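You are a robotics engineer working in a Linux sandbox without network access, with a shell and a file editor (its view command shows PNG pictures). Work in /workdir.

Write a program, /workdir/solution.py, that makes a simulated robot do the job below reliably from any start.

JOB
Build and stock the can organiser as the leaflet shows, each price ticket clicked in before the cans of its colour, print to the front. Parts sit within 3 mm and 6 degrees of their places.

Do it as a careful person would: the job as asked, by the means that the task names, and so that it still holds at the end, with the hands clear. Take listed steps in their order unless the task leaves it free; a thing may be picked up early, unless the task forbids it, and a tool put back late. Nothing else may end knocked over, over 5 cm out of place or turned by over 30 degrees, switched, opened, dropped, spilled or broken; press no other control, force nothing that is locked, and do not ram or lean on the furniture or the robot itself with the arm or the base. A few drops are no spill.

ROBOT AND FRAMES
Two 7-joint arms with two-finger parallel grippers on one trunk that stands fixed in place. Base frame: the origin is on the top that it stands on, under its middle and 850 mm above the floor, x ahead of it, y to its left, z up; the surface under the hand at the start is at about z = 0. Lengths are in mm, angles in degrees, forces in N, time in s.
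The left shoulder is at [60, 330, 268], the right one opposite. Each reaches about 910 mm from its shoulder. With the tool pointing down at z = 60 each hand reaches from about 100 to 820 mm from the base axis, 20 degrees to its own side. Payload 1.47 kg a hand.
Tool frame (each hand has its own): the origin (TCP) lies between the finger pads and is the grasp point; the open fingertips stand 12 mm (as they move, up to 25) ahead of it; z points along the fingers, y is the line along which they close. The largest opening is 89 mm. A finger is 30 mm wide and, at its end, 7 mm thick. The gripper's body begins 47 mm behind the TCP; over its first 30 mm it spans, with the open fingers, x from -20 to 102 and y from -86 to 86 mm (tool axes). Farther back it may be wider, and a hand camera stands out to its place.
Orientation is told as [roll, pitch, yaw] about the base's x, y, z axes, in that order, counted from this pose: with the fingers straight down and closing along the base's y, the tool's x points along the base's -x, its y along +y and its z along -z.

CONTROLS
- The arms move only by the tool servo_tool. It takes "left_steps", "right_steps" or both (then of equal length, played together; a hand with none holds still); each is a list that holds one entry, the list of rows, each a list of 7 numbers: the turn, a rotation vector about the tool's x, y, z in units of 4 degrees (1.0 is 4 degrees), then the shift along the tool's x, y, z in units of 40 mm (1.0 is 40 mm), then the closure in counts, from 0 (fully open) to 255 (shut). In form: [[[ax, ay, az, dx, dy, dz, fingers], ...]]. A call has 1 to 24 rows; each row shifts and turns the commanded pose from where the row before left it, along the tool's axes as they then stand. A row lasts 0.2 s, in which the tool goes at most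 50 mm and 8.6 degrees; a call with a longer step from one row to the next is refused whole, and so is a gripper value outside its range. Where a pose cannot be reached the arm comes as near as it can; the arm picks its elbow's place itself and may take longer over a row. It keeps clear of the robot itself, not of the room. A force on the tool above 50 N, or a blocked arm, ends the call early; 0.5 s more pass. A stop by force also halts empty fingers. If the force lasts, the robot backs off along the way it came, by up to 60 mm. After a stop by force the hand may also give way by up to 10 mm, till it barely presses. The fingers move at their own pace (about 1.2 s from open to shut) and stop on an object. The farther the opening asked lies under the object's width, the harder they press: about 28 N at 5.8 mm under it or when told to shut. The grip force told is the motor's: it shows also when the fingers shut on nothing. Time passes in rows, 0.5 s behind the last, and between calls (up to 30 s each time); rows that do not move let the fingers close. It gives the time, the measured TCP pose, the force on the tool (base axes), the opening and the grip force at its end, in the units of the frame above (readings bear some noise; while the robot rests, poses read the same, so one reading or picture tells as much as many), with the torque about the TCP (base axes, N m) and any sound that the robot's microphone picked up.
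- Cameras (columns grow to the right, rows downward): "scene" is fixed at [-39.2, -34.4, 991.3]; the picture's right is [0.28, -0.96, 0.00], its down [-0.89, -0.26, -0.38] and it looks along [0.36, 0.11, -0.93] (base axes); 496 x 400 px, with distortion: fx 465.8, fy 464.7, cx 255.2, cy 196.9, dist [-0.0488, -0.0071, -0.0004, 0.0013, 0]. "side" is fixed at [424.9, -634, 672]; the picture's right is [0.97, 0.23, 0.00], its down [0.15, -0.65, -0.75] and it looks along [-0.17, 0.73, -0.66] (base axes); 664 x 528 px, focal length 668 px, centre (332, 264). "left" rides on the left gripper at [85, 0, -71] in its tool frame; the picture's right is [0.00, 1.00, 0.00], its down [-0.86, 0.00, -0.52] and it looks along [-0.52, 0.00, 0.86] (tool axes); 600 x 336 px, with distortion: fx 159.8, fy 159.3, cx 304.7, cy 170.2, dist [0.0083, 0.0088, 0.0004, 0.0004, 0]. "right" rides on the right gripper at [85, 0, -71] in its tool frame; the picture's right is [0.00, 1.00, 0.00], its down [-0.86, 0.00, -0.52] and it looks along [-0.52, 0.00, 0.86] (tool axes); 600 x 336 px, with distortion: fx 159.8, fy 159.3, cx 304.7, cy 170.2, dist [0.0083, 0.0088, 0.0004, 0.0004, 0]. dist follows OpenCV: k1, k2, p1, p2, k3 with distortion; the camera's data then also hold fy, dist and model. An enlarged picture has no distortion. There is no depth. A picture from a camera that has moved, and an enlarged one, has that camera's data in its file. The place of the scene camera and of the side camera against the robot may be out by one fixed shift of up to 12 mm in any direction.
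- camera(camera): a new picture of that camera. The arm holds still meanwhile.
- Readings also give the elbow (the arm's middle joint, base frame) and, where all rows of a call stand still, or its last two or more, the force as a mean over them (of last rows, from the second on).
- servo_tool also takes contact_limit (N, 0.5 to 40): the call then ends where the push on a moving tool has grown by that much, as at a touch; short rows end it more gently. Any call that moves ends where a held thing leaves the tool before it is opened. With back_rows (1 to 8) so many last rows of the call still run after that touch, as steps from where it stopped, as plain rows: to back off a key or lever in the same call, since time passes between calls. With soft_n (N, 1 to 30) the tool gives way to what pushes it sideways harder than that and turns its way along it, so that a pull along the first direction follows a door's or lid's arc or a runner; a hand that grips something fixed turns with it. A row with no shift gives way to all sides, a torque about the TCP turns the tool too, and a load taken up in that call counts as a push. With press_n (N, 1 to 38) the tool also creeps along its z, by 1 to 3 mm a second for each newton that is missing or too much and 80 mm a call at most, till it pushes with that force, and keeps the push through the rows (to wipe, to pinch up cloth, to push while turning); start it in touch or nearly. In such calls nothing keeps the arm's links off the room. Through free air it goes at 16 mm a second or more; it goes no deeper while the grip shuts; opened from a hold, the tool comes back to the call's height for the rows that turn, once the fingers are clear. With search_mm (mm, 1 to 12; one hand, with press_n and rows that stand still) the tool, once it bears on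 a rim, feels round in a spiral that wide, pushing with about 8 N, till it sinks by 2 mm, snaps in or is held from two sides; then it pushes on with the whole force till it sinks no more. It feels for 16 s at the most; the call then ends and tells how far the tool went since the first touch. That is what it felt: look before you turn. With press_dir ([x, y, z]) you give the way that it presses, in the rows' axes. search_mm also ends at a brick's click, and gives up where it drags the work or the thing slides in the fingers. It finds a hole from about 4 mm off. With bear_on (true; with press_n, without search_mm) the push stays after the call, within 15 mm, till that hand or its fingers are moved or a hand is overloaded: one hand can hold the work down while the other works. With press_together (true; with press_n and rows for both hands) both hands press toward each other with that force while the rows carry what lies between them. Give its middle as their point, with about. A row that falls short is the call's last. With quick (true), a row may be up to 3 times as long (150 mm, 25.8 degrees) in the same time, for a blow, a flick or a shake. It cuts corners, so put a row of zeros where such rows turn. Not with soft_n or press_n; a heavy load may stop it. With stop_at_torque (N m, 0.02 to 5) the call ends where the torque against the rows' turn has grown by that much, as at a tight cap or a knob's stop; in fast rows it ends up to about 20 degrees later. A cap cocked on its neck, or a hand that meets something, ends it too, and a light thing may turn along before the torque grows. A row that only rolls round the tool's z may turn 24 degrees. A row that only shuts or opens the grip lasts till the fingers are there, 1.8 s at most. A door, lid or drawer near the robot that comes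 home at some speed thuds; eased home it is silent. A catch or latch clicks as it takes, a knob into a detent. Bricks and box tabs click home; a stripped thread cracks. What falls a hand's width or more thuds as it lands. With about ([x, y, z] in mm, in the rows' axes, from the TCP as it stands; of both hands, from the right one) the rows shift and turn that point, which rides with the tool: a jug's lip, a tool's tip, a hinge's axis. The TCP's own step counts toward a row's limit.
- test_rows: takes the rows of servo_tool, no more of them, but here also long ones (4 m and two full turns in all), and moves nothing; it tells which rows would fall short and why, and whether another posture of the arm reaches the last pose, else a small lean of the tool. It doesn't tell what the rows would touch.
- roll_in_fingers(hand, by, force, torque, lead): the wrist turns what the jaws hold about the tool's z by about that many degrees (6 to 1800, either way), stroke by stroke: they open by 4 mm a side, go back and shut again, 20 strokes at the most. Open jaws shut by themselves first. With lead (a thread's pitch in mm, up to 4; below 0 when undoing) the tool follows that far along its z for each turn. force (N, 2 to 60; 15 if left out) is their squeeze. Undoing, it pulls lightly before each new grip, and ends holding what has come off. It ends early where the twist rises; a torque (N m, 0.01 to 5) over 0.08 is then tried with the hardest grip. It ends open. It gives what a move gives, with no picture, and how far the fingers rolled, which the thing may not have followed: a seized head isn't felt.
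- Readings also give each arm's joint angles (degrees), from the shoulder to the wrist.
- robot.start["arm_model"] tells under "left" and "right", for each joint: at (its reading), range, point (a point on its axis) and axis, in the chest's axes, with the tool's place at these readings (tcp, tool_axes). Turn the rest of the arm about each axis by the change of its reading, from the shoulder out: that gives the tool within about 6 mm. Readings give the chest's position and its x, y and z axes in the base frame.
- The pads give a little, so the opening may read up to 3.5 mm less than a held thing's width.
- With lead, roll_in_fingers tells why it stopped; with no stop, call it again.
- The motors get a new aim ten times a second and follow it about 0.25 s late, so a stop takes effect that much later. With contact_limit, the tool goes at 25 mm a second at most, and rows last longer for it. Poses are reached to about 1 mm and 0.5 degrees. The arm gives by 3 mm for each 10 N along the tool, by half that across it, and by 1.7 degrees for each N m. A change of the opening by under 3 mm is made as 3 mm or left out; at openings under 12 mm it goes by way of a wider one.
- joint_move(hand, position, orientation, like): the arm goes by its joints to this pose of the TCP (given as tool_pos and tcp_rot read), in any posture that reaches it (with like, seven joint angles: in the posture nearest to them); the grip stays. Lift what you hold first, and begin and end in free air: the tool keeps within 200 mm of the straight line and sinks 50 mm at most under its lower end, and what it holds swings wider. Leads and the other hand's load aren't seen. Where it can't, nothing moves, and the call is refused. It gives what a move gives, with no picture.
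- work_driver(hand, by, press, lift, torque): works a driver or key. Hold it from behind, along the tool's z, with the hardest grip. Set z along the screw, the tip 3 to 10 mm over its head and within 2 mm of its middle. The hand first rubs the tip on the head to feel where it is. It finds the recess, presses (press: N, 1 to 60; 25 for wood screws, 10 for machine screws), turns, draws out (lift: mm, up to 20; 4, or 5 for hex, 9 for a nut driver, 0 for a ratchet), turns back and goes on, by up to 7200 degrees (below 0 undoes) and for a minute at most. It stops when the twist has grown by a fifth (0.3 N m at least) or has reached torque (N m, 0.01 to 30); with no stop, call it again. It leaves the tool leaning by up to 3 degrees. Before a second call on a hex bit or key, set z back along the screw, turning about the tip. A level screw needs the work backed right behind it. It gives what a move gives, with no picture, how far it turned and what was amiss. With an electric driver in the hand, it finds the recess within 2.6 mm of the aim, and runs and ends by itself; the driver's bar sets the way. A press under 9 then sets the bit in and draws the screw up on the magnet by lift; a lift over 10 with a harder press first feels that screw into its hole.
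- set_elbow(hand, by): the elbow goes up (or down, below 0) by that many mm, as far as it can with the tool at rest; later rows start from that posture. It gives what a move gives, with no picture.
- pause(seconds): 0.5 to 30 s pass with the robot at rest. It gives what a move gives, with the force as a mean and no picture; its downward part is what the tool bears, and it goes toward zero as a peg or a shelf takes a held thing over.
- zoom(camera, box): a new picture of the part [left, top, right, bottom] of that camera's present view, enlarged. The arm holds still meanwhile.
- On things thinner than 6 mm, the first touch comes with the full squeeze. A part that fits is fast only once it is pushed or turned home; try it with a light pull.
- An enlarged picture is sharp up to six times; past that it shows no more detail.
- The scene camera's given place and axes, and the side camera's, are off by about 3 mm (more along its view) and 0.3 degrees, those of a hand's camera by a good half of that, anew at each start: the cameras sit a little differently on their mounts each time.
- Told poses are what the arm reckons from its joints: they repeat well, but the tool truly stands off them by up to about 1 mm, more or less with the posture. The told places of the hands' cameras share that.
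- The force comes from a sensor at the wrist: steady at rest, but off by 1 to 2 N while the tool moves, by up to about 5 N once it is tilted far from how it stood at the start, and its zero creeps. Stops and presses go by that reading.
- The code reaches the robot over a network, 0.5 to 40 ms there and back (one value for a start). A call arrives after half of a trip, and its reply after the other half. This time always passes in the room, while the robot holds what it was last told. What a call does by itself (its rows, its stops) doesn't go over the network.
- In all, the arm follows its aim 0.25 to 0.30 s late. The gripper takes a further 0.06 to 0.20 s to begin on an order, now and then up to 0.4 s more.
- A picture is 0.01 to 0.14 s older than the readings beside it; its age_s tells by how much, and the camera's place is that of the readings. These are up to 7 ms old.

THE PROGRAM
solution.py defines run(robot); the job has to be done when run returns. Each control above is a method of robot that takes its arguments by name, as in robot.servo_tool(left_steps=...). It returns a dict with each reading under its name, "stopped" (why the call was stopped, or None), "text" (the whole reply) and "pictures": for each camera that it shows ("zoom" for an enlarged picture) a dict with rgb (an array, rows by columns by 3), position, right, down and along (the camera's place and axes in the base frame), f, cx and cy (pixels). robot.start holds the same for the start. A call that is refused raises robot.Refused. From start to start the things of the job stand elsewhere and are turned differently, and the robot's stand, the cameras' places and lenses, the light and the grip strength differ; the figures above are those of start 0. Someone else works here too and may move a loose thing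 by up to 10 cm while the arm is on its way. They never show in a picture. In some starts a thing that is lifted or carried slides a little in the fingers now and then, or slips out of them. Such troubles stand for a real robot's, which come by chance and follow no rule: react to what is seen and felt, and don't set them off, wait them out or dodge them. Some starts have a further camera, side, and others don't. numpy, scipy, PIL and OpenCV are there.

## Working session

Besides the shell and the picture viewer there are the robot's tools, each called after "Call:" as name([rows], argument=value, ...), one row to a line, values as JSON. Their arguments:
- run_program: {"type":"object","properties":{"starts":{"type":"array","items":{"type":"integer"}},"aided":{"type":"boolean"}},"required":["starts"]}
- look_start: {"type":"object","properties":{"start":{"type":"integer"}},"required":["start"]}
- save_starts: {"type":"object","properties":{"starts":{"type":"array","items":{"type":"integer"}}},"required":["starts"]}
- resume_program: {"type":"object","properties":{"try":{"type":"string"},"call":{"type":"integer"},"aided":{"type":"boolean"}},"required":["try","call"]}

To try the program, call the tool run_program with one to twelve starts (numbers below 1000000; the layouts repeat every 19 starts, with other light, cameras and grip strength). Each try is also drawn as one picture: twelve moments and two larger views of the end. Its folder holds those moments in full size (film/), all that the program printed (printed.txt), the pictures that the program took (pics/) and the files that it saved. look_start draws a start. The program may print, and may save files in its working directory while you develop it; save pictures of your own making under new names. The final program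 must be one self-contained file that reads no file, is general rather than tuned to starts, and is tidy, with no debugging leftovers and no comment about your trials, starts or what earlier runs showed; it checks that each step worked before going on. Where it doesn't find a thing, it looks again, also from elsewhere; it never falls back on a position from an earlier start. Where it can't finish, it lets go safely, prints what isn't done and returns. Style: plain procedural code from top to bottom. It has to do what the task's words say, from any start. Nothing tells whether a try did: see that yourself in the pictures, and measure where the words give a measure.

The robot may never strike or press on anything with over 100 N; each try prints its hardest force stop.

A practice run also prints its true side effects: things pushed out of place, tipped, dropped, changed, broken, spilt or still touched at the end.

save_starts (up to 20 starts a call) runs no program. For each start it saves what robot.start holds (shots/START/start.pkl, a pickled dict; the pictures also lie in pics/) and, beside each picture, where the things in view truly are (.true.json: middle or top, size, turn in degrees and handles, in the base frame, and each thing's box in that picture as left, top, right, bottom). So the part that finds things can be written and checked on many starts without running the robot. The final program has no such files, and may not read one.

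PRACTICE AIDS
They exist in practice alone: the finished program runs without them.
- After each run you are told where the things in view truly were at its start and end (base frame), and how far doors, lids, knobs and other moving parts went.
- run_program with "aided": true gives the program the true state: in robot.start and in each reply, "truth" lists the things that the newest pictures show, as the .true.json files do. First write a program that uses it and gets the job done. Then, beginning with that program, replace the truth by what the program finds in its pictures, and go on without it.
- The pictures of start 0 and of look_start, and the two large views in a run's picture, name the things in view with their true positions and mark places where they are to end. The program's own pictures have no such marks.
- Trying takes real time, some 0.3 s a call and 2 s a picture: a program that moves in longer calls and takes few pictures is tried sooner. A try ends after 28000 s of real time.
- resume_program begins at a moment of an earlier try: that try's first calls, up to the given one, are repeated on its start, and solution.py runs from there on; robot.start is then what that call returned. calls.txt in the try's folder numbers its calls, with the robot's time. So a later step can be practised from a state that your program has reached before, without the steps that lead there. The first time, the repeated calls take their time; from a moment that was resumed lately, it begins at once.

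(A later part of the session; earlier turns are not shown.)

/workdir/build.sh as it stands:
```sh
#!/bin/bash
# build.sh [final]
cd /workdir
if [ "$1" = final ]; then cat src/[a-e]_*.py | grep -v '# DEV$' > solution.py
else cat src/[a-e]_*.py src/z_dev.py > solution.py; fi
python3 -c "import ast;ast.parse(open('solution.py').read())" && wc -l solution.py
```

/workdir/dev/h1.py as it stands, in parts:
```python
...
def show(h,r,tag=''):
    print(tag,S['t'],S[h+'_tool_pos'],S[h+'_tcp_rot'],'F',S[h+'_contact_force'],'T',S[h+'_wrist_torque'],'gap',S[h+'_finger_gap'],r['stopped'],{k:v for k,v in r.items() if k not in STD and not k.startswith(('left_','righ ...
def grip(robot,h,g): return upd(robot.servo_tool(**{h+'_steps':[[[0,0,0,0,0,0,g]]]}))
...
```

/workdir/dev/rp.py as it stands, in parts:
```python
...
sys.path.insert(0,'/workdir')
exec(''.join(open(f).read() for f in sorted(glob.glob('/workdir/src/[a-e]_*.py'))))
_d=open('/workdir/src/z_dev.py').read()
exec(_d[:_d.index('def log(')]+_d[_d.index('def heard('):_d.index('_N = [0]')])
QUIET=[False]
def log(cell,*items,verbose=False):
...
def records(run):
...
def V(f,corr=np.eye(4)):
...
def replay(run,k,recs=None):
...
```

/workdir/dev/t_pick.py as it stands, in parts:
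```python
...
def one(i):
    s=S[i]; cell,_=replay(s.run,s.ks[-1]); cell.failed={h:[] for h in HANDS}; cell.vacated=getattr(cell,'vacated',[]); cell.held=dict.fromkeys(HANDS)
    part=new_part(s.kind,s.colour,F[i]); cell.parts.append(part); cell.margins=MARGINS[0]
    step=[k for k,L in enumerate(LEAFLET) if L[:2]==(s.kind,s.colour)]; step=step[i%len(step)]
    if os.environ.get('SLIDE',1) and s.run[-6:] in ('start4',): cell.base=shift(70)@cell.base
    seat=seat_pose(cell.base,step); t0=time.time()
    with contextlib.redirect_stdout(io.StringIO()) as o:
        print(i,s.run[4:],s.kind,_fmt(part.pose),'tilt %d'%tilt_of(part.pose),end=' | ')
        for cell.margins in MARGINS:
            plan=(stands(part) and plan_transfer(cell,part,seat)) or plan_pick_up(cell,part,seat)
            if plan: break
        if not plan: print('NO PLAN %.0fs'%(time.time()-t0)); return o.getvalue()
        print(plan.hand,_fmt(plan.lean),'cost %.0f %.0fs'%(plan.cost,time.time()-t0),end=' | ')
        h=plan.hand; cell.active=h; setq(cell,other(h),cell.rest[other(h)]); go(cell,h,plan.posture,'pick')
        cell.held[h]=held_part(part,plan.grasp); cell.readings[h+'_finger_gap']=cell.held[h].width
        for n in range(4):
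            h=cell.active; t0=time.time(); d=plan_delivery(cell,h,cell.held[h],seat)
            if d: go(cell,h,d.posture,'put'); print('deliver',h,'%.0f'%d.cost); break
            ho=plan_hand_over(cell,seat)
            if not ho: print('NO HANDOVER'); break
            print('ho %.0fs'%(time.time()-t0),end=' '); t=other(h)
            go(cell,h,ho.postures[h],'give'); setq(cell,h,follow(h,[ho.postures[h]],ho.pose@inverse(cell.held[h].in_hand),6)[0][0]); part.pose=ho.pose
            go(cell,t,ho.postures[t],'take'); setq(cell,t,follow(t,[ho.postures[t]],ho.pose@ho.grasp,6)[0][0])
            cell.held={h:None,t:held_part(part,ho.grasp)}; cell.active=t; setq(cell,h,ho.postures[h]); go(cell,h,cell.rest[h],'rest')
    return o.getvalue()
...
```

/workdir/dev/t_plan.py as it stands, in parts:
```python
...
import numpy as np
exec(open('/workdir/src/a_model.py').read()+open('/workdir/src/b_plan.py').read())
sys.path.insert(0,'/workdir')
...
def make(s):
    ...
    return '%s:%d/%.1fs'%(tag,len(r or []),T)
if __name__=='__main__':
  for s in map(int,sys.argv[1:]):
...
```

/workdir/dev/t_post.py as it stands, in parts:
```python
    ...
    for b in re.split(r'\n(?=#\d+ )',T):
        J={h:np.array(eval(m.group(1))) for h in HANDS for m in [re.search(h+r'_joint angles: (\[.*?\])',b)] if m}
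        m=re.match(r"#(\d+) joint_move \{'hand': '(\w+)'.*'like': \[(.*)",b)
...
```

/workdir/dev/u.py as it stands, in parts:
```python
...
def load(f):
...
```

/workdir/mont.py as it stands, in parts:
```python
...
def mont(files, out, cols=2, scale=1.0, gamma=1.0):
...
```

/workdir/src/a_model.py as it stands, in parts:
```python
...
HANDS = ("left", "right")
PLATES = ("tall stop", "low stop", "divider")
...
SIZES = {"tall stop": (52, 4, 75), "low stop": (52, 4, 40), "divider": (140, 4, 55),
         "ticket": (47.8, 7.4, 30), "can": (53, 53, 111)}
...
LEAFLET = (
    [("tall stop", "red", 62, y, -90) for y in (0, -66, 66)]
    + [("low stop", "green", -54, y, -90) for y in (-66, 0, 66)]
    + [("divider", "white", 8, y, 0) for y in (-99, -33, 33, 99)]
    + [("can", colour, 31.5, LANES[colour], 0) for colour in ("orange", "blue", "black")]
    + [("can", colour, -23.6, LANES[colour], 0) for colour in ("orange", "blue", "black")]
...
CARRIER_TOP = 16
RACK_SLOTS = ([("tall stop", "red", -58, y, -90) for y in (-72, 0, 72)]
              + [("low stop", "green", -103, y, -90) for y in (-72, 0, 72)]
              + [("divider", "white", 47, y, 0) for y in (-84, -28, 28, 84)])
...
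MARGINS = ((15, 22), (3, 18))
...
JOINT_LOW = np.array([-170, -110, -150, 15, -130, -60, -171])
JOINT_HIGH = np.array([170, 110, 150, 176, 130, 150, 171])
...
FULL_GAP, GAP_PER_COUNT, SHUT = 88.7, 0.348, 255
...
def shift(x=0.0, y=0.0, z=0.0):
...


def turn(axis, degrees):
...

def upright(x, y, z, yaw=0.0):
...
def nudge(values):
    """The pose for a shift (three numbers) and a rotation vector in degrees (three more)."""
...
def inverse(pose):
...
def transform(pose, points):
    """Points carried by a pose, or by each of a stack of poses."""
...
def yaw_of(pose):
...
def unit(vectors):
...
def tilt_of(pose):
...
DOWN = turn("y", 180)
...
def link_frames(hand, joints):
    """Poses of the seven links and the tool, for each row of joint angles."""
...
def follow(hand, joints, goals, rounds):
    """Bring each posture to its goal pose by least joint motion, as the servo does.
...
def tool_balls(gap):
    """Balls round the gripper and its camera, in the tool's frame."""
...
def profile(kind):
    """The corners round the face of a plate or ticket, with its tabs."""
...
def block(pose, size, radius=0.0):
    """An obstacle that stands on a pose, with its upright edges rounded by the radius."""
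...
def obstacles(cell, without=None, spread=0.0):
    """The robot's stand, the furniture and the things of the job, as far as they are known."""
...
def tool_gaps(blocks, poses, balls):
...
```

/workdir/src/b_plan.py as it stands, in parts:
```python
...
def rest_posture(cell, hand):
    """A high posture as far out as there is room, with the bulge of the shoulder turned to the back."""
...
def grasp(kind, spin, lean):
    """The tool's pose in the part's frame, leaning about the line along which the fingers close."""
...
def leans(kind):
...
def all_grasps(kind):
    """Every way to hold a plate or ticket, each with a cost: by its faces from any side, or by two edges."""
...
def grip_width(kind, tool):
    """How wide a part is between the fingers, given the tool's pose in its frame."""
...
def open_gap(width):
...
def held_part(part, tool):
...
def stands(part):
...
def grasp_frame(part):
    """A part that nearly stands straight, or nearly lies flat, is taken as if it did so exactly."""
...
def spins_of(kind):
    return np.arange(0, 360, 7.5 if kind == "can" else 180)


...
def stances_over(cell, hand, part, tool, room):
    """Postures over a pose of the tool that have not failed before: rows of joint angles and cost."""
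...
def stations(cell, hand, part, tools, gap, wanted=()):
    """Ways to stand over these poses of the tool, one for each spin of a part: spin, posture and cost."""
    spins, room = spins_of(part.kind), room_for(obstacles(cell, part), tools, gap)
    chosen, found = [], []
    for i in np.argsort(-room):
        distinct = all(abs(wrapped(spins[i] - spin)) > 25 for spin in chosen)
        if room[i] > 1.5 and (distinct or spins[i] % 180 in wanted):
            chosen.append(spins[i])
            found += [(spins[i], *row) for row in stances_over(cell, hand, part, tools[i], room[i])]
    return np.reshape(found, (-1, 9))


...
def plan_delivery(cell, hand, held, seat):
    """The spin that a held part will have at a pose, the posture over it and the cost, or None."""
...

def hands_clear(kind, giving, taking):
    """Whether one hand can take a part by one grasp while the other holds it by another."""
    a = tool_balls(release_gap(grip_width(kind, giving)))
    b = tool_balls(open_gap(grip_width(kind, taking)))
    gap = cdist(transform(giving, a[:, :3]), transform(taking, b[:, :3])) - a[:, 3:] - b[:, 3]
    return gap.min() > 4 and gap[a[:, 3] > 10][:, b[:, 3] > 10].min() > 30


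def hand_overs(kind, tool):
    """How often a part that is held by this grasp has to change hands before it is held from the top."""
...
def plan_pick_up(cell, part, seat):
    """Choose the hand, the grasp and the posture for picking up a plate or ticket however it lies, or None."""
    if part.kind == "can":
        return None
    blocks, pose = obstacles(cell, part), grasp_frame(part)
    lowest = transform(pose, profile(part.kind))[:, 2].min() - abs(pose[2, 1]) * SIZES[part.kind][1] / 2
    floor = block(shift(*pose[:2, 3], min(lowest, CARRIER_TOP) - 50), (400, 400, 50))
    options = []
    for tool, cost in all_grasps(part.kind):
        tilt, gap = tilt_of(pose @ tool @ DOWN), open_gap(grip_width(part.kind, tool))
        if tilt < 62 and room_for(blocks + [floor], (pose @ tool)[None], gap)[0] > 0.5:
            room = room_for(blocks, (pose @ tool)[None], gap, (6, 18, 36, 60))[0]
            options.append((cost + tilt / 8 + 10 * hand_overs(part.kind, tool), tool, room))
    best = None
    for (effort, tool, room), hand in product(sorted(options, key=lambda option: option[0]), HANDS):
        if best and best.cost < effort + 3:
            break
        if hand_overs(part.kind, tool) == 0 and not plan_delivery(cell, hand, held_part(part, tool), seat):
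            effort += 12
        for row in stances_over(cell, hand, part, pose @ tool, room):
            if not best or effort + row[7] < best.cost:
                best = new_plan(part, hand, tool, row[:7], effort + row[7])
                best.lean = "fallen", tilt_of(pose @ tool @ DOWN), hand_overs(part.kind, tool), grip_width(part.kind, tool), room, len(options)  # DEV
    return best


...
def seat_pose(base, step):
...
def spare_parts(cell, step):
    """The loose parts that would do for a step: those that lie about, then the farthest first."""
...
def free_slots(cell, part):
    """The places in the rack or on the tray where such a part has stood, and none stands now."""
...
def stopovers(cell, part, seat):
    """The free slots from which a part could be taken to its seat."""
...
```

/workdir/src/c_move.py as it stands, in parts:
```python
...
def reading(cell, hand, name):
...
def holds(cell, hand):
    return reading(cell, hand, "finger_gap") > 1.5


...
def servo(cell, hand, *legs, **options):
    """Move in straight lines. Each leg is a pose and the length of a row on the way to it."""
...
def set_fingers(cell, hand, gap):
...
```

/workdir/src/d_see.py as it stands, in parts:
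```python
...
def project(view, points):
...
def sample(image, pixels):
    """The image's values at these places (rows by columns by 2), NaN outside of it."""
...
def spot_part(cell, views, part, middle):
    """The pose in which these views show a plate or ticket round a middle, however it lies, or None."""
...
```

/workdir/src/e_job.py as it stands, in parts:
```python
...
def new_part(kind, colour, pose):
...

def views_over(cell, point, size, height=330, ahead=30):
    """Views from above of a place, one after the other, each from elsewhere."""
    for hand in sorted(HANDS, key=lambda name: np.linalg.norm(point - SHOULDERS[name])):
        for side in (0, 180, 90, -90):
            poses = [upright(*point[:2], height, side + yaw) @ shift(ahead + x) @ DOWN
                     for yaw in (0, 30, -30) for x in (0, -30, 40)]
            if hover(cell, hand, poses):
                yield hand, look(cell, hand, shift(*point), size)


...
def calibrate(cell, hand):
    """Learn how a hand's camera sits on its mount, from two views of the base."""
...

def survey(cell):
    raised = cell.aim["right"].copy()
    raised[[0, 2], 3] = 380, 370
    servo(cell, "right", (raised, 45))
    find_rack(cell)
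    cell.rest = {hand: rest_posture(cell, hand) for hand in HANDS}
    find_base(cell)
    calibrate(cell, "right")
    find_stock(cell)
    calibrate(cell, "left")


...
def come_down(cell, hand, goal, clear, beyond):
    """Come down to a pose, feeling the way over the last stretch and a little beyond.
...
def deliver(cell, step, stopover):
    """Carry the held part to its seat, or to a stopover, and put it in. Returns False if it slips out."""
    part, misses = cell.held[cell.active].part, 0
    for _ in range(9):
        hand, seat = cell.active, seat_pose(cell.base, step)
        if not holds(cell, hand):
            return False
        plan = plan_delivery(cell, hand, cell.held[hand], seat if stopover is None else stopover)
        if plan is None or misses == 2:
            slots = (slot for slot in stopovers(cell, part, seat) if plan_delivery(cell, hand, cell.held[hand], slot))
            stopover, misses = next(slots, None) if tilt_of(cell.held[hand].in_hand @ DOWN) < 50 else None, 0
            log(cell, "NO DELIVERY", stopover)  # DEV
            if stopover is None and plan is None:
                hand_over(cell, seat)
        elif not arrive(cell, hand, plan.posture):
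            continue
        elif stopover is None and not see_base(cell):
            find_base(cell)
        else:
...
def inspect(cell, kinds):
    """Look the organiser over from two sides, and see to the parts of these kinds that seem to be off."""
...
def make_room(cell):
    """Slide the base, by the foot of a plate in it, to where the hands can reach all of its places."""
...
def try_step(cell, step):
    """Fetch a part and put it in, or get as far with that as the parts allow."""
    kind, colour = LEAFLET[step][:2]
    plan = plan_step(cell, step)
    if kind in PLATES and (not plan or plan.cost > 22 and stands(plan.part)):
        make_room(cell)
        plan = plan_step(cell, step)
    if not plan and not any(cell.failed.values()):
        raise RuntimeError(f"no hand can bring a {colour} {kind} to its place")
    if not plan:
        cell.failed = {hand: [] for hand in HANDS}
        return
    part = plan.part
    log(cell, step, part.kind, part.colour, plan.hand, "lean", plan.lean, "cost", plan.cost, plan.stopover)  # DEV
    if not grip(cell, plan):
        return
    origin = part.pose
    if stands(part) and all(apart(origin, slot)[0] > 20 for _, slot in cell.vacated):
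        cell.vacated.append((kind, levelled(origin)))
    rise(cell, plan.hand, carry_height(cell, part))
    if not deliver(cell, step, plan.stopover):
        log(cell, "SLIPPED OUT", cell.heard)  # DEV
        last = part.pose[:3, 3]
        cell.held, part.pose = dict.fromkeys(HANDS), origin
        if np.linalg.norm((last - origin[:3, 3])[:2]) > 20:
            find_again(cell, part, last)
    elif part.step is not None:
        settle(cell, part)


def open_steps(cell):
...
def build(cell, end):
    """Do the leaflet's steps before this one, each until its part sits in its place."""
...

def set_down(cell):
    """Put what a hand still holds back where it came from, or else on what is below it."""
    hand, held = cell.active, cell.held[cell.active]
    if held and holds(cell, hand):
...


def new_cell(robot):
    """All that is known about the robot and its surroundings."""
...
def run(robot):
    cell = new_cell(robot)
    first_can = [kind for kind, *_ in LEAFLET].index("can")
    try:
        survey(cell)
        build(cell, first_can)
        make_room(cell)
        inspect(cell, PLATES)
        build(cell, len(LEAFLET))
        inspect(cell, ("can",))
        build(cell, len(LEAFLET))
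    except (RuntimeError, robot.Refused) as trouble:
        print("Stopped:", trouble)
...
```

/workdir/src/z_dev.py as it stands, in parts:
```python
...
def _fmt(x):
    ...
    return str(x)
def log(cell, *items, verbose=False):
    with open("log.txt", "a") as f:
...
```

View /workdir/v/a.png

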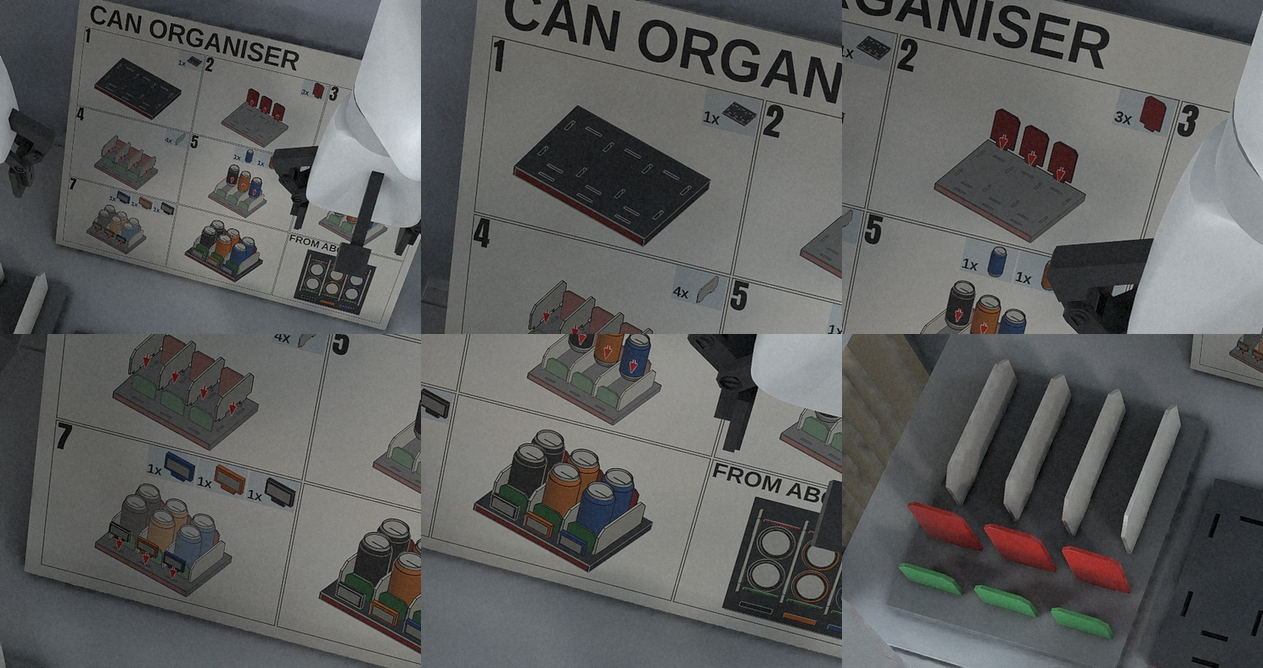

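```bash
cd /workdir && cat > dev/v_leaf.py <<'EOF'
exec(open('/workdir/dev/rp.py').read())
ims=[]
for d in sorted(glob.glob('/workdir/runs/028_*'))+sorted(glob.glob('/workdir/runs/024_*')):
    run=os.path.basename(d)
    if not os.path.exists(d+'/views.pkl'): continue
    R=records(run); a=R[-1]['state']['anchor']; best=None
    # leaflet plane
    o=a+(160,-10,0); u=np.array([0,-1,0.]); w=unit(np.array([110,0,265.]))
    g=np.stack(np.meshgrid(np.arange(100,480,1.),np.arange(190,-10,-1.)),-1)
    P=o+g[...,:1]*u+g[...,1:]*w
    for f in glob.glob(d+'/pics/000_*.png'):
        v=V(f); im=sample(v.rgb.astype(np.float32),project(v,P))
        if 'scene' in f: best=np.nan_to_num(im)
    ims.append((255*(best/best.max())**.7).astype('u1'))
mont(ims[:20],'/workdir/v/a.png',4,1.0)
EOF
python3 dev/v_leaf.py
```

```text
(no output)
```

View /workdir/v/a.png

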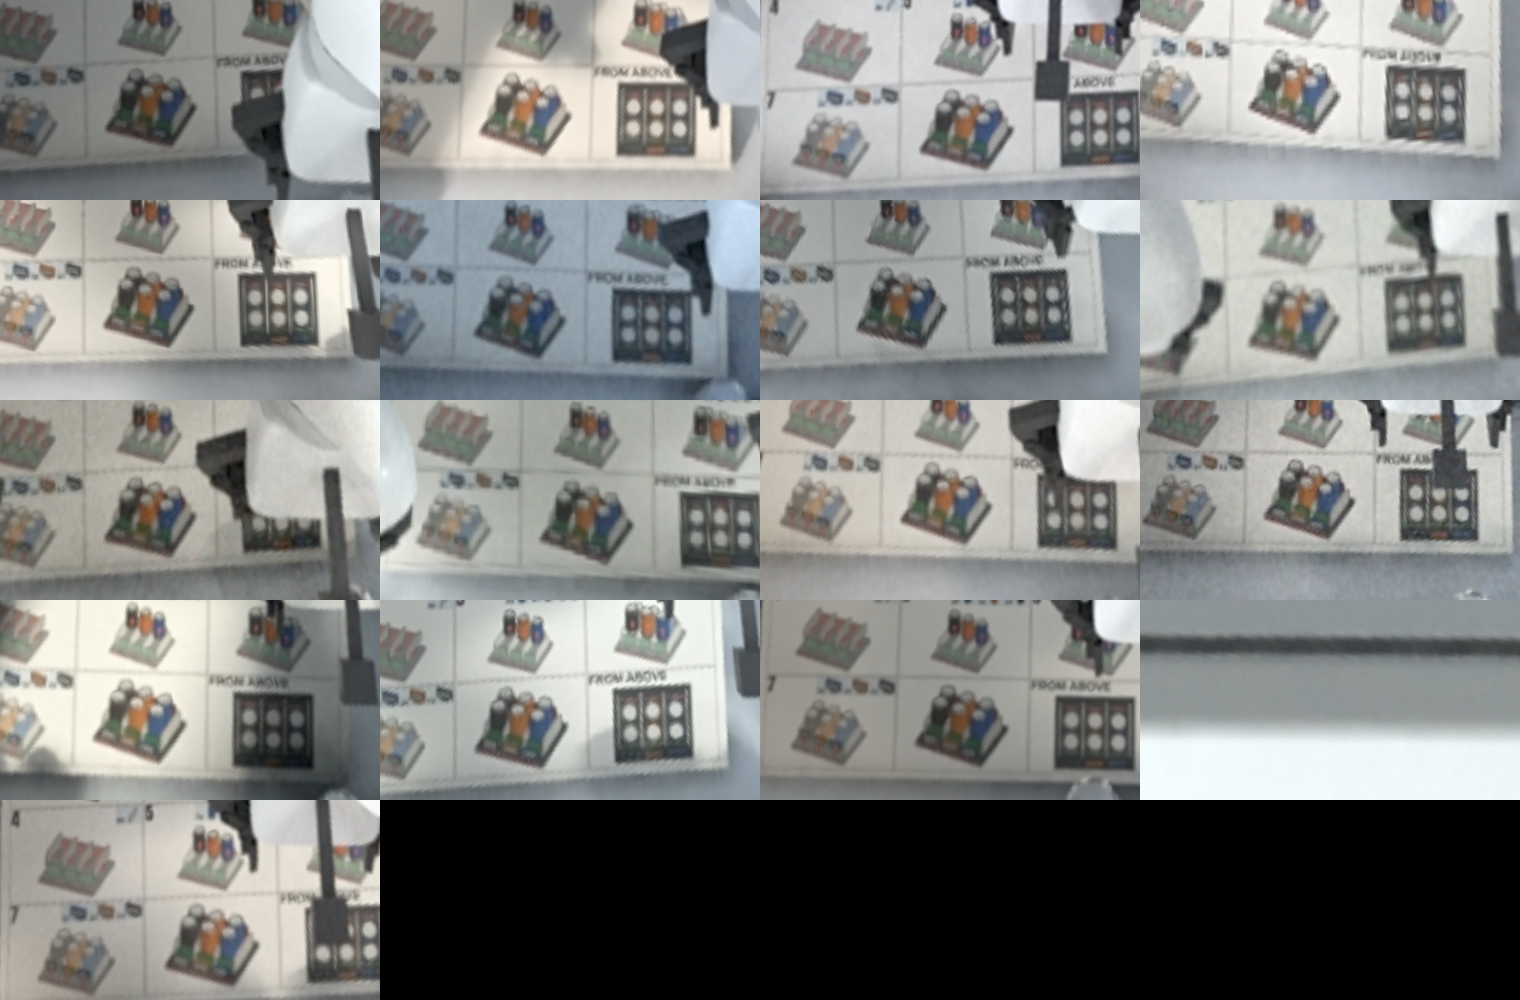

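```bash
cd /workdir && cp -r src src_bak_028 && python3 - <<'EOF'
import re
def sub(f,a,b):
    s=open(f).read(); assert s.count(a)==1,(f,a,s.count(a)); open(f,'w').write(s.replace(a,b))
sub('src/c_move.py','''    return reading(cell, hand, "finger_gap") > 1.5
''','''    return reading(cell, hand, "finger_gap") > 0.7 * cell.held[hand].width - 1.3
''')
sub('src/b_plan.py','7.5 if kind == "can" else 180','3.75 if kind == "can" else 180')
sub('src/b_plan.py','''        if room[i] > 1.5 and (distinct or spins[i] % 180 in wanted):''','''        if room[i] > np.clip(room.max() - 1, -1, 1.5) and (distinct or spins[i] % 180 in wanted):''')
sub('src/b_plan.py','''def hands_clear(''','''def in_reach(cell, part, seat):
    """Whether any hand could put a part into a seat, once it held it from the top."""
    return any(plan_delivery(cell, hand, held_part(part, grasp(part.kind, spin, lean)), seat)
               for lean in leans(part.kind) for hand in HANDS for spin in (0, 180))


def hands_clear(''')
sub('src/b_plan.py','''    if part.kind == "can":
        return None
    blocks, pose''','''    if part.kind == "can" or not in_reach(cell, part, seat):
        return None
    blocks, pose''')
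sub('src/b_plan.py','''            if not best or effort + row[7] < best.cost:''','''            if not best or effort + row[7] < best.cost:''')
sub('src/b_plan.py','''options.append((cost + tilt / 8 + 10 * hand_overs(part.kind, tool), tool, room))''','''options.append((20 + cost + tilt / 8 + 10 * hand_overs(part.kind, tool), tool, room))''')
EOF
cat > dev/t_b.py <<'EOF'
exec(open('/workdir/dev/rp.py').read())
QUIET[0]=True
for run,step in (('027_start0',9),('027_start4',9),('027_start7',5),('027_start15',9)):
    R=records(run); cell,v=replay(run,len(R)-1,R)
    kind=LEAFLET[step][0]
    if not spare_parts(cell,step):
        l=[l for l in open(f'/workdir/runs/{run}/log.txt') if 'spotted '+kind in l][-1]; print('no part in state',l[:80])
        part=new_part(kind,LEAFLET[step][1],None)
        ks=[k for k in range(len(R)) if R[k]['why']=='views_over'][-4:]
        views=[replay(run,k,R)[1] for k in ks]
        c=np.array([float(x) for x in l.split('<')[1].split('|')[0].split()]); part.pose=upright(*c)
        part.pose=spot_part(cell,views,part,c); cell.parts.append(part)
    pickle.dump((cell,step),open(f'/workdir/v/case_{run}.pkl','wb'))
    part=spare_parts(cell,step)[0]; print(run,'anchor',cell.anchor,'base',_fmt(cell.base),_fmt(part.pose),tilt_of(part.pose))
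    cell.margins=MARGINS[1]
    blocks, pose = obstacles(cell, part), grasp_frame(part)
    lowest = transform(pose, profile(part.kind))[:, 2].min() - abs(pose[2, 1]) * SIZES[part.kind][1] / 2
    floor = block(shift(*pose[:2, 3], min(lowest, CARRIER_TOP) - 50), (400, 400, 50))
    rows=[]
    for tool,cost in all_grasps(kind):
        tilt,gap=tilt_of(pose@tool@DOWN),open_gap(grip_width(kind,tool))
        if tilt<62:
            g=tool_gaps(blocks+[floor],(pose@tool)[None],tool_balls(gap))[0]
            rows.append((g.min(),g.argmin(),len(g),tilt,gap,[len(stances_over(cell,h,part,pose@tool,5)) for h in HANDS]))
    for r in sorted(rows,key=lambda r:-r[0])[:8]: print('   ',_fmt(r))
EOF
python3 dev/t_b.py
```

```text
no part in state  468 #370 v76 spotted divider white <355.4 212.3 18.8|-0.2> 0.98 tilt 87.5 true 
027_start0 anchor [308.77 306.12   0.  ] base <286.2 57.4 18.0|0.3> <355.4 212.2 18.8|-0.2> 87.89620075683294
    (-4.4 19 38 35.0 66 (5 24))
    (-4.4 19 38 35.0 66 (5 24))
    (-4.8 19 38 15.0 66 (14 28))
    (-5.1 18 38 15.0 66 (14 28))
    (-6.7 18 38 35.0 66 (5 24))
    (-6.7 18 38 35.0 66 (5 24))
    (-10.4 19 38 0.00 66 (20 28))
    (-10.4 19 38 0.00 66 (11 28))
027_start4 anchor [309.73 501.96   0.  ] base <331.9 263.1 18.0|1.3> <336.4 603.5 22.6|-166.1> 107.72191630363747
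    (-15.0 8 38 34.8 66 (0 0))
    (-15.0 8 38 34.8 66 (0 0))
    (-17.5 8 38 34.8 66 (0 0))
    (-17.5 8 38 34.8 66 (0 0))
    (-30.0 8 38 20.5 66 (0 0))
    (-30.0 8 38 20.5 66 (0 0))
    (-32.5 8 38 20.5 66 (0 0))
    (-32.5 8 38 20.5 66 (0 0))
027_start7 anchor [317.31 360.62   0.  ] base <315.2 102.9 18.0|2.9> <178.9 422.0 19.5|-96.5> 114.84032465491322
    (23.1 0 38 10.9 63 (0 0))
    (18.5 4 38 10.9 63 (0 0))
    (17.6 0 38 10.9 63 (0 0))
    (15.9 4 38 10.9 63 (0 0))
    (15.8 0 38 10.9 63 (0 0))
    (15.8 0 38 10.9 63 (0 0))
    (12.1 0 38 10.9 63 (0 0))
    (12.1 0 38 10.9 63 (0 0))
027_start15 anchor [349.24 507.74   0.  ] base <357.3 263.7 18.0|-1.0> <387.7 617.2 21.4|-178.5> 110.1190279792972
    (-45.2 8 38 39.9 66 (0 0))
    (-45.2 8 38 39.9 66 (0 0))
    (-48.0 8 38 39.9 66 (0 0))
    (-48.0 8 38 39.9 66 (0 0))
    (-52.3 8 38 39.5 66 (0 0))
    (-52.3 8 38 39.5 66 (0 0))
    (-55.1 8 38 39.5 66 (0 0))
    (-55.1 8 38 39.5 66 (0 0))
```

```bash
cd /workdir && cat > dev/t_c.py <<'EOF'
import sys
sys.argv=sys.argv[:1]
__name__='x'
exec(open('/workdir/dev/t_plan.py').read())
for s in range(19):
    c=make(s); a=c.anchor
    cans=[p for p in c.parts if p.kind=='can']
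    print(s,'SH',SH[s],'rack',a[:2].round(),round(yaw_of(c.rack)),'base',c.base[:2,3].round(),round(yaw_of(c.base)),'rel',(c.base[:2,3]-SH[s]).round(),'cans',[tuple((p.pose[:2,3]-SH[s]).round().astype(int).tolist()) for p in cans])
EOF
python3 dev/t_c.py
```

```text
0 SH (0, 0) rack [308. 307.] 0 base [287.  57.] 1 rel [287.  57.] cans [(285, -274), (375, -124), (276, -130), (380, -196), (280, -202), (380, -279)]
1 SH (0, 0) rack [296. 308.] -3 base [266.  48.] -4 rel [266.  48.] cans [(274, -273), (382, -121), (273, -129), (373, -201), (273, -201), (380, -279)]
2 SH (0, 0) rack [312. 308.] 3 base [252.  72.] -95 rel [252.  72.] cans [(280, -279), (380, -135), (280, -135), (380, -207), (280, -207), (380, -279)]
3 SH (0, 200) rack [294. 510.] 4 base [284. 253.] 2 rel [284.  53.] cans [(280, -279), (380, -135), (280, -135), (380, -207), (280, -207), (380, -279)]
4 SH (0, 200) rack [308. 507.] 0 base [259. 265.] 2 rel [259.  65.] cans [(280, -279), (364, -124), (280, -135), (380, -207), (280, -207), (380, -279)]
5 SH (50, 50) rack [358. 362.] -3 base [240.  96.] 6 rel [190.  46.] cans [(280, -279), (380, -135), (280, -135), (380, -207), (280, -207), (380, -279)]
6 SH (50, 200) rack [365. 518.] -3 base [330. 260.] -4 rel [280.  60.] cans [(279, -274), (370, -124), (270, -130), (374, -196), (274, -202), (380, -279)]
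7 SH (0, 50) rack [314. 361.] 2 base [316. 103.] 3 rel [316.  53.] cans [(280, -279), (370, -127), (272, -119), (380, -207), (280, -207), (380, -279)]
8 SH (0, 200) rack [308. 507.] 0 base [256. 259.] 3 rel [256.  59.] cans [(280, -279), (380, -135), (267, -118), (380, -207), (280, -207), (380, -279)]
9 SH (0, 100) rack [296. 407.] -5 base [266. 151.] -3 rel [266.  51.] cans [(280, -279), (370, -126), (280, -135), (380, -207), (280, -207), (380, -279)]
10 SH (0, 150) rack [308. 457.] 0 base [292. 208.] -3 rel [292.  58.] cans [(292, -273), (387, -125), (287, -129), (389, -197), (290, -201), (380, -279)]
11 SH (50, 50) rack [341. 356.] -1 base [326. 107.] -3 rel [276.  57.] cans [(280, -276), (384, -135), (284, -132), (382, -207), (282, -204), (380, -279)]
12 SH (0, 150) rack [302. 464.] 0 base [322. 221.] 93 rel [322.  71.] cans [(280, -279), (373, -120), (280, -135), (380, -207), (280, -207), (380, -279)]
13 SH (0, 200) rack [308. 507.] 0 base [254. 233.] 98 rel [254.  33.] cans [(280, -279), (380, -135), (280, -135), (380, -207), (280, -207), (380, -279)]
14 SH (0, 50) rack [308. 357.] 0 base [334. 101.] -1 rel [334.  51.] cans [(280, -279), (397, -136), (290, -118), (380, -207), (280, -207), (380, -279)]
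15 SH (50, 200) rack [351. 512.] 1 base [357. 263.] -1 rel [307.  63.] cans [(274, -271), (385, -136), (285, -128), (379, -207), (280, -199), (380, -279)]
16 SH (0, 200) rack [308. 507.] 0 base [265. 246.] 88 rel [265.  46.] cans [(280, -279), (380, -135), (280, -135), (380, -207), (280, -207), (380, -279)]
17 SH (0, 200) rack [308. 507.] 0 base [286. 256.] 0 rel [286.  56.] cans [(273, -270), (383, -133), (283, -126), (378, -205), (278, -198), (380, -279)]
18 SH (0, 0) rack [309. 315.] -5 base [233.  45.] -103 rel [233.  45.] cans [(278, -274), (383, -134), (283, -130), (381, -205), (281, -202), (380, -279)]
```

```bash
cd /workdir && cat > dev/t_mc.py <<'EOF'
# kinematic dry run of the job logic on random layouts: t_mc.py first last
import sys,glob,pickle,time,traceback
import numpy as np
exec(''.join(open(f).read() for f in sorted(glob.glob('/workdir/src/[a-e]_*.py'))))
_d=open('/workdir/src/z_dev.py').read(); exec(_d[:_d.index('def log(')])
LOG=[]
def log(cell,*items,verbose=False): LOG.append(' '.join(_fmt(x) for x in items))
def truth(*a): return ''
START=pickle.load(open('/workdir/shots/0/start.pkl','rb'))
class Fake:
    class Refused(Exception): pass
    def __init__(s):
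        s.q={h:np.array(START[h+'_joint angles'],float) for h in HANDS}; s.gap={h:88.7 for h in HANDS}; s.t=0; s.min={h:0 for h in HANDS}
        s.start={**START,**s.read()}
    def read(s):
        r=dict(stopped=None,t=s.t)
        for h in HANDS:
            T=link_frames(h,s.q[h])[0,7]
            r.update({h+'_tool_pos':T[:3,3],h+'_tcp_rot':Rotation.from_matrix((T@DOWN)[:3,:3]).as_euler('xyz',degrees=True),h+'_joint angles':s.q[h],h+'_finger_gap':s.gap[h],h+'_contact_force':np.zeros(3)})
        return r
    def joint_move(s,hand,position,orientation,like):
        s.t+=np.abs(s.q[hand]-like).max()/45+.5; s.q[hand]=np.array(like); return s.read()
    def pause(s,seconds): return s.read()
    def servo_tool(s,left_steps=None,right_steps=None,**k):
        h='left' if left_steps else 'right'; T=link_frames(h,s.q[h])[0,7]
        for row in (left_steps or right_steps)[0]:
            T=T@nudge([*np.multiply(row[3:6],40),*np.multiply(row[:3],4)]); s.t+=.2
            s.q[h]=np.clip(follow(h,[s.q[h]],T,3)[0][0],JOINT_LOW,JOINT_HIGH)
            g=FULL_GAP-row[6]*GAP_PER_COUNT
            if g>s.min[h]: s.min[h]=0
            s.gap[h]=max(g,s.min[h])
        s.t+=.5
        return s.read()
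def shut_on(cell,hand,width):
    cell.robot.min[hand]=width; set_fingers(cell,hand,0); return True
def insert(cell,hand,seat,click):
    return come_down(cell,hand,seat@inverse(cell.held[hand].in_hand),36,0) is not None
def see_part(cell,part):
    if part.step is not None: part.pose=seat_pose(cell.base,part.step)@shift(*RNG.normal(0,0.75 if part.kind=='can' else .3,2))@turn('z',RNG.normal(0,.3))
    return True
def see_base(cell): return True
def look(*a): return SimpleNamespace(calibrated=True)
def fit_base(cell,view,pose,*a): return pose,1
def camera_correction(*a): return np.eye(4)
def measure_part(view,part): return part.pose
def make(seed):
    global RNG
    r=RNG=np.random.default_rng(seed); cell=new_cell(Fake())
    S=np.array([r.choice([0,0,50]),r.choice([0,50,100,150,200,200])])
    rack=upright(*(S+(308,307)+r.uniform(-1,1,2)*(15,12)),16,r.uniform(-5,5))
    cell.anchor=rack[:3,3]*(1,1,0)
    cell.parts=[new_part(k,c,rack@upright(x,y,0,yaw)) for k,c,x,y,yaw in RACK_SLOTS]
    yaw=r.choice([0,0,0,90,-90,180])+r.uniform(-1,1)*r.choice([5,14])
    cell.base=upright(*(S+(r.uniform(190,340),r.uniform(35,72))),18,yaw)
    tray=upright(*(S+(300,-207)+r.uniform(-1,1,2)*(12,8)),16,r.uniform(-5,5))
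    for c,x,y in (('black',-20,-72),('black',80,72),('orange',-20,72),('orange',80,0),('blue',-20,0),('blue',80,-72)):
        j=r.uniform(-17,17,2)*(r.random()<.3)*(y>0); j[1]=abs(j[1])
        cell.parts.append(new_part('can',c,tray@upright(x+j[0],y+j[1],0,r.uniform(-180,180))))
    for c,y in (('blue',72),('black',0),('orange',-72)): cell.parts.append(new_part('ticket',c,tray@upright(-100,y,0,-90)))
    return cell,S
if __name__=='__main__':
  for seed in (range(int(sys.argv[1]),int(sys.argv[2])) if len(sys.argv)==3 else [int(sys.argv[1])]):
    cell,S=make(seed); LOG.clear(); t0=time.time(); b0=cell.base; res='ok'
    try:
        raised = cell.aim["right"].copy(); raised[[0, 2], 3] = 380, 370; servo(cell,'right',(raised,45))
        cell.rest={h:rest_posture(cell,h) for h in HANDS}
        calibrate(cell,'right'); n=len(list(islice(views_over(cell,cell.anchor+(-10,-514,66),(270,270,0)),2))); calibrate(cell,'left')
        if n<2 or len(cell.corrections)<2: res='SURVEY %d %s'%(n,list(cell.corrections))
        do_job(cell)
    except RuntimeError as e: res='FAIL %s step %s'%(e,open_steps(cell)[:1])
    except Exception: res='CRASH '+traceback.format_exc()
    notes=[l[:40] for l in LOG if any(w in l for w in('NO ','SHORT','FAILED','HANDED','fallen'))]
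    costs=[float(l.split('cost ')[1].split()[0]) for l in LOG if ' cost ' in l]
    print(seed,res,'S',S,'base',_fmt(b0),'slid %.0f'%(cell.base[0,3]-b0[0,3]),'x%d'%sum('slid (' in l for l in LOG),'maxcost %.0f'%max(costs or [0]),'stopovers',sum(' cost ' in l and l.endswith('>') for l in LOG),'t %.0f cpu %.0f'%(cell.robot.t,time.time()-t0),notes[:4],flush=True)
    if len(sys.argv)==2: print('\n'.join(l for l in LOG if not any(w in l for w in('reached','let go','check','load'))))
EOF
python3 - <<'EOF'
def sub(f,a,b):
    s=open(f).read(); assert s.count(a)==1,(f,a,s.count(a)); open(f,'w').write(s.replace(a,b))
sub('/workdir/src/e_job.py','''    first_can = [kind for kind, *_ in LEAFLET].index("can")
    try:
        survey(cell)
        build(cell, first_can)
        make_room(cell)
        inspect(cell, PLATES)
        build(cell, len(LEAFLET))
        inspect(cell, ("can",))
        build(cell, len(LEAFLET))
''','''    try:
        survey(cell)
        do_job(cell)
''')
sub('/workdir/src/e_job.py','''def set_down(cell):''','''def do_job(cell):
    build(cell, sum(kind in PLATES for kind, *_ in LEAFLET))
    make_room(cell)
    inspect(cell, PLATES)
    build(cell, len(LEAFLET))
    inspect(cell, ("can",))
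    build(cell, len(LEAFLET))


def set_down(cell):''')
sub('/workdir/src/e_job.py','plan.cost > 22 and stands(plan.part)','plan.cost > 22 and stands(plan.part)')
EOF
export OMP_NUM_THREADS=1 OPENBLAS_NUM_THREADS=1; (timeout 500 python3 dev/t_mc.py 0 6 > v/mc_a.txt 2>&1 &) ; timeout 500 python3 dev/t_mc.py 6 12 > v/mc_b.txt 2>&1; sleep 20; cat v/mc_a.txt v/mc_b.txt
```

```text
0 ok S [ 50 150] base <331.0 212.0 18.0|11.6> slid 0 x0 maxcost 17 stopovers 0 t 408 cpu 20 []
1 ok S [  0 150] base <314.2 200.1 18.0|-0.8> slid 0 x0 maxcost 18 stopovers 0 t 382 cpu 18 []
2 ok S [50 50] base <268.2 87.0 18.0|6.4> slid 0 x0 maxcost 16 stopovers 0 t 383 cpu 24 []
3 ok S [50  0] base <311.9 40.9 18.0|-0.7> slid 0 x0 maxcost 18 stopovers 0 t 407 cpu 22 []
4 ok S [ 50 200] base <360.3 241.5 18.0|-3.5> slid 0 x0 maxcost 14 stopovers 0 t 365 cpu 22 []
5 ok S [ 50 200] base <301.3 236.7 18.0|178.8> slid 0 x0 maxcost 18 stopovers 0 t 378 cpu 23 []
6 ok S [  0 150] base <291.1 197.2 18.0|3.7> slid 26 x1 maxcost 20 stopovers 0 t 406 cpu 25 []
7 ok S [ 50 150] base <240.8 215.4 18.0|3.7> slid 71 x1 maxcost 19 stopovers 0 t 407 cpu 23 []
8 ok S [50 50] base <305.7 98.8 18.0|87.0> slid 0 x0 maxcost 13 stopovers 0 t 394 cpu 19 []
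9 ok S [  0 200] base <319.1 269.0 18.0|101.6> slid -25 x1 maxcost 12 stopovers 0 t 371 cpu 21 []
10 ok S [ 50 200] base <343.4 266.1 18.0|-100.2> slid 0 x0 maxcost 16 stopovers 0 t 376 cpu 22 []
11 ok S [0 0] base <200.6 39.8 18.0|4.3> slid 0 x0 maxcost 31 stopovers 0 t 422 cpu 27 []
```

```bash
cd /workdir && python3 - <<'EOF'
def sub(f,a,b):
    s=open(f).read(); assert s.count(a)==1,(f,a,s.count(a)); open(f,'w').write(s.replace(a,b))
sub('/workdir/src/e_job.py','''            slots = (slot for slot in stopovers(cell, part, seat) if plan_delivery(cell, hand, cell.held[hand], slot))
''','''            slots = stopovers(cell, part, seat) if in_reach(cell, part, seat) else free_slots(cell, part)
            slots = (slot for slot in slots if plan_delivery(cell, hand, cell.held[hand], slot))
''')
EOF
./build.sh; export OMP_NUM_THREADS=1 OPENBLAS_NUM_THREADS=1
nohup python3 dev/t_mc.py 12 112 > v/mc_a.txt 2>&1 &
nohup python3 dev/t_mc.py 112 212 > v/mc_b.txt 2>&1 &
sleep 1
```

```text
2066 solution.py
```

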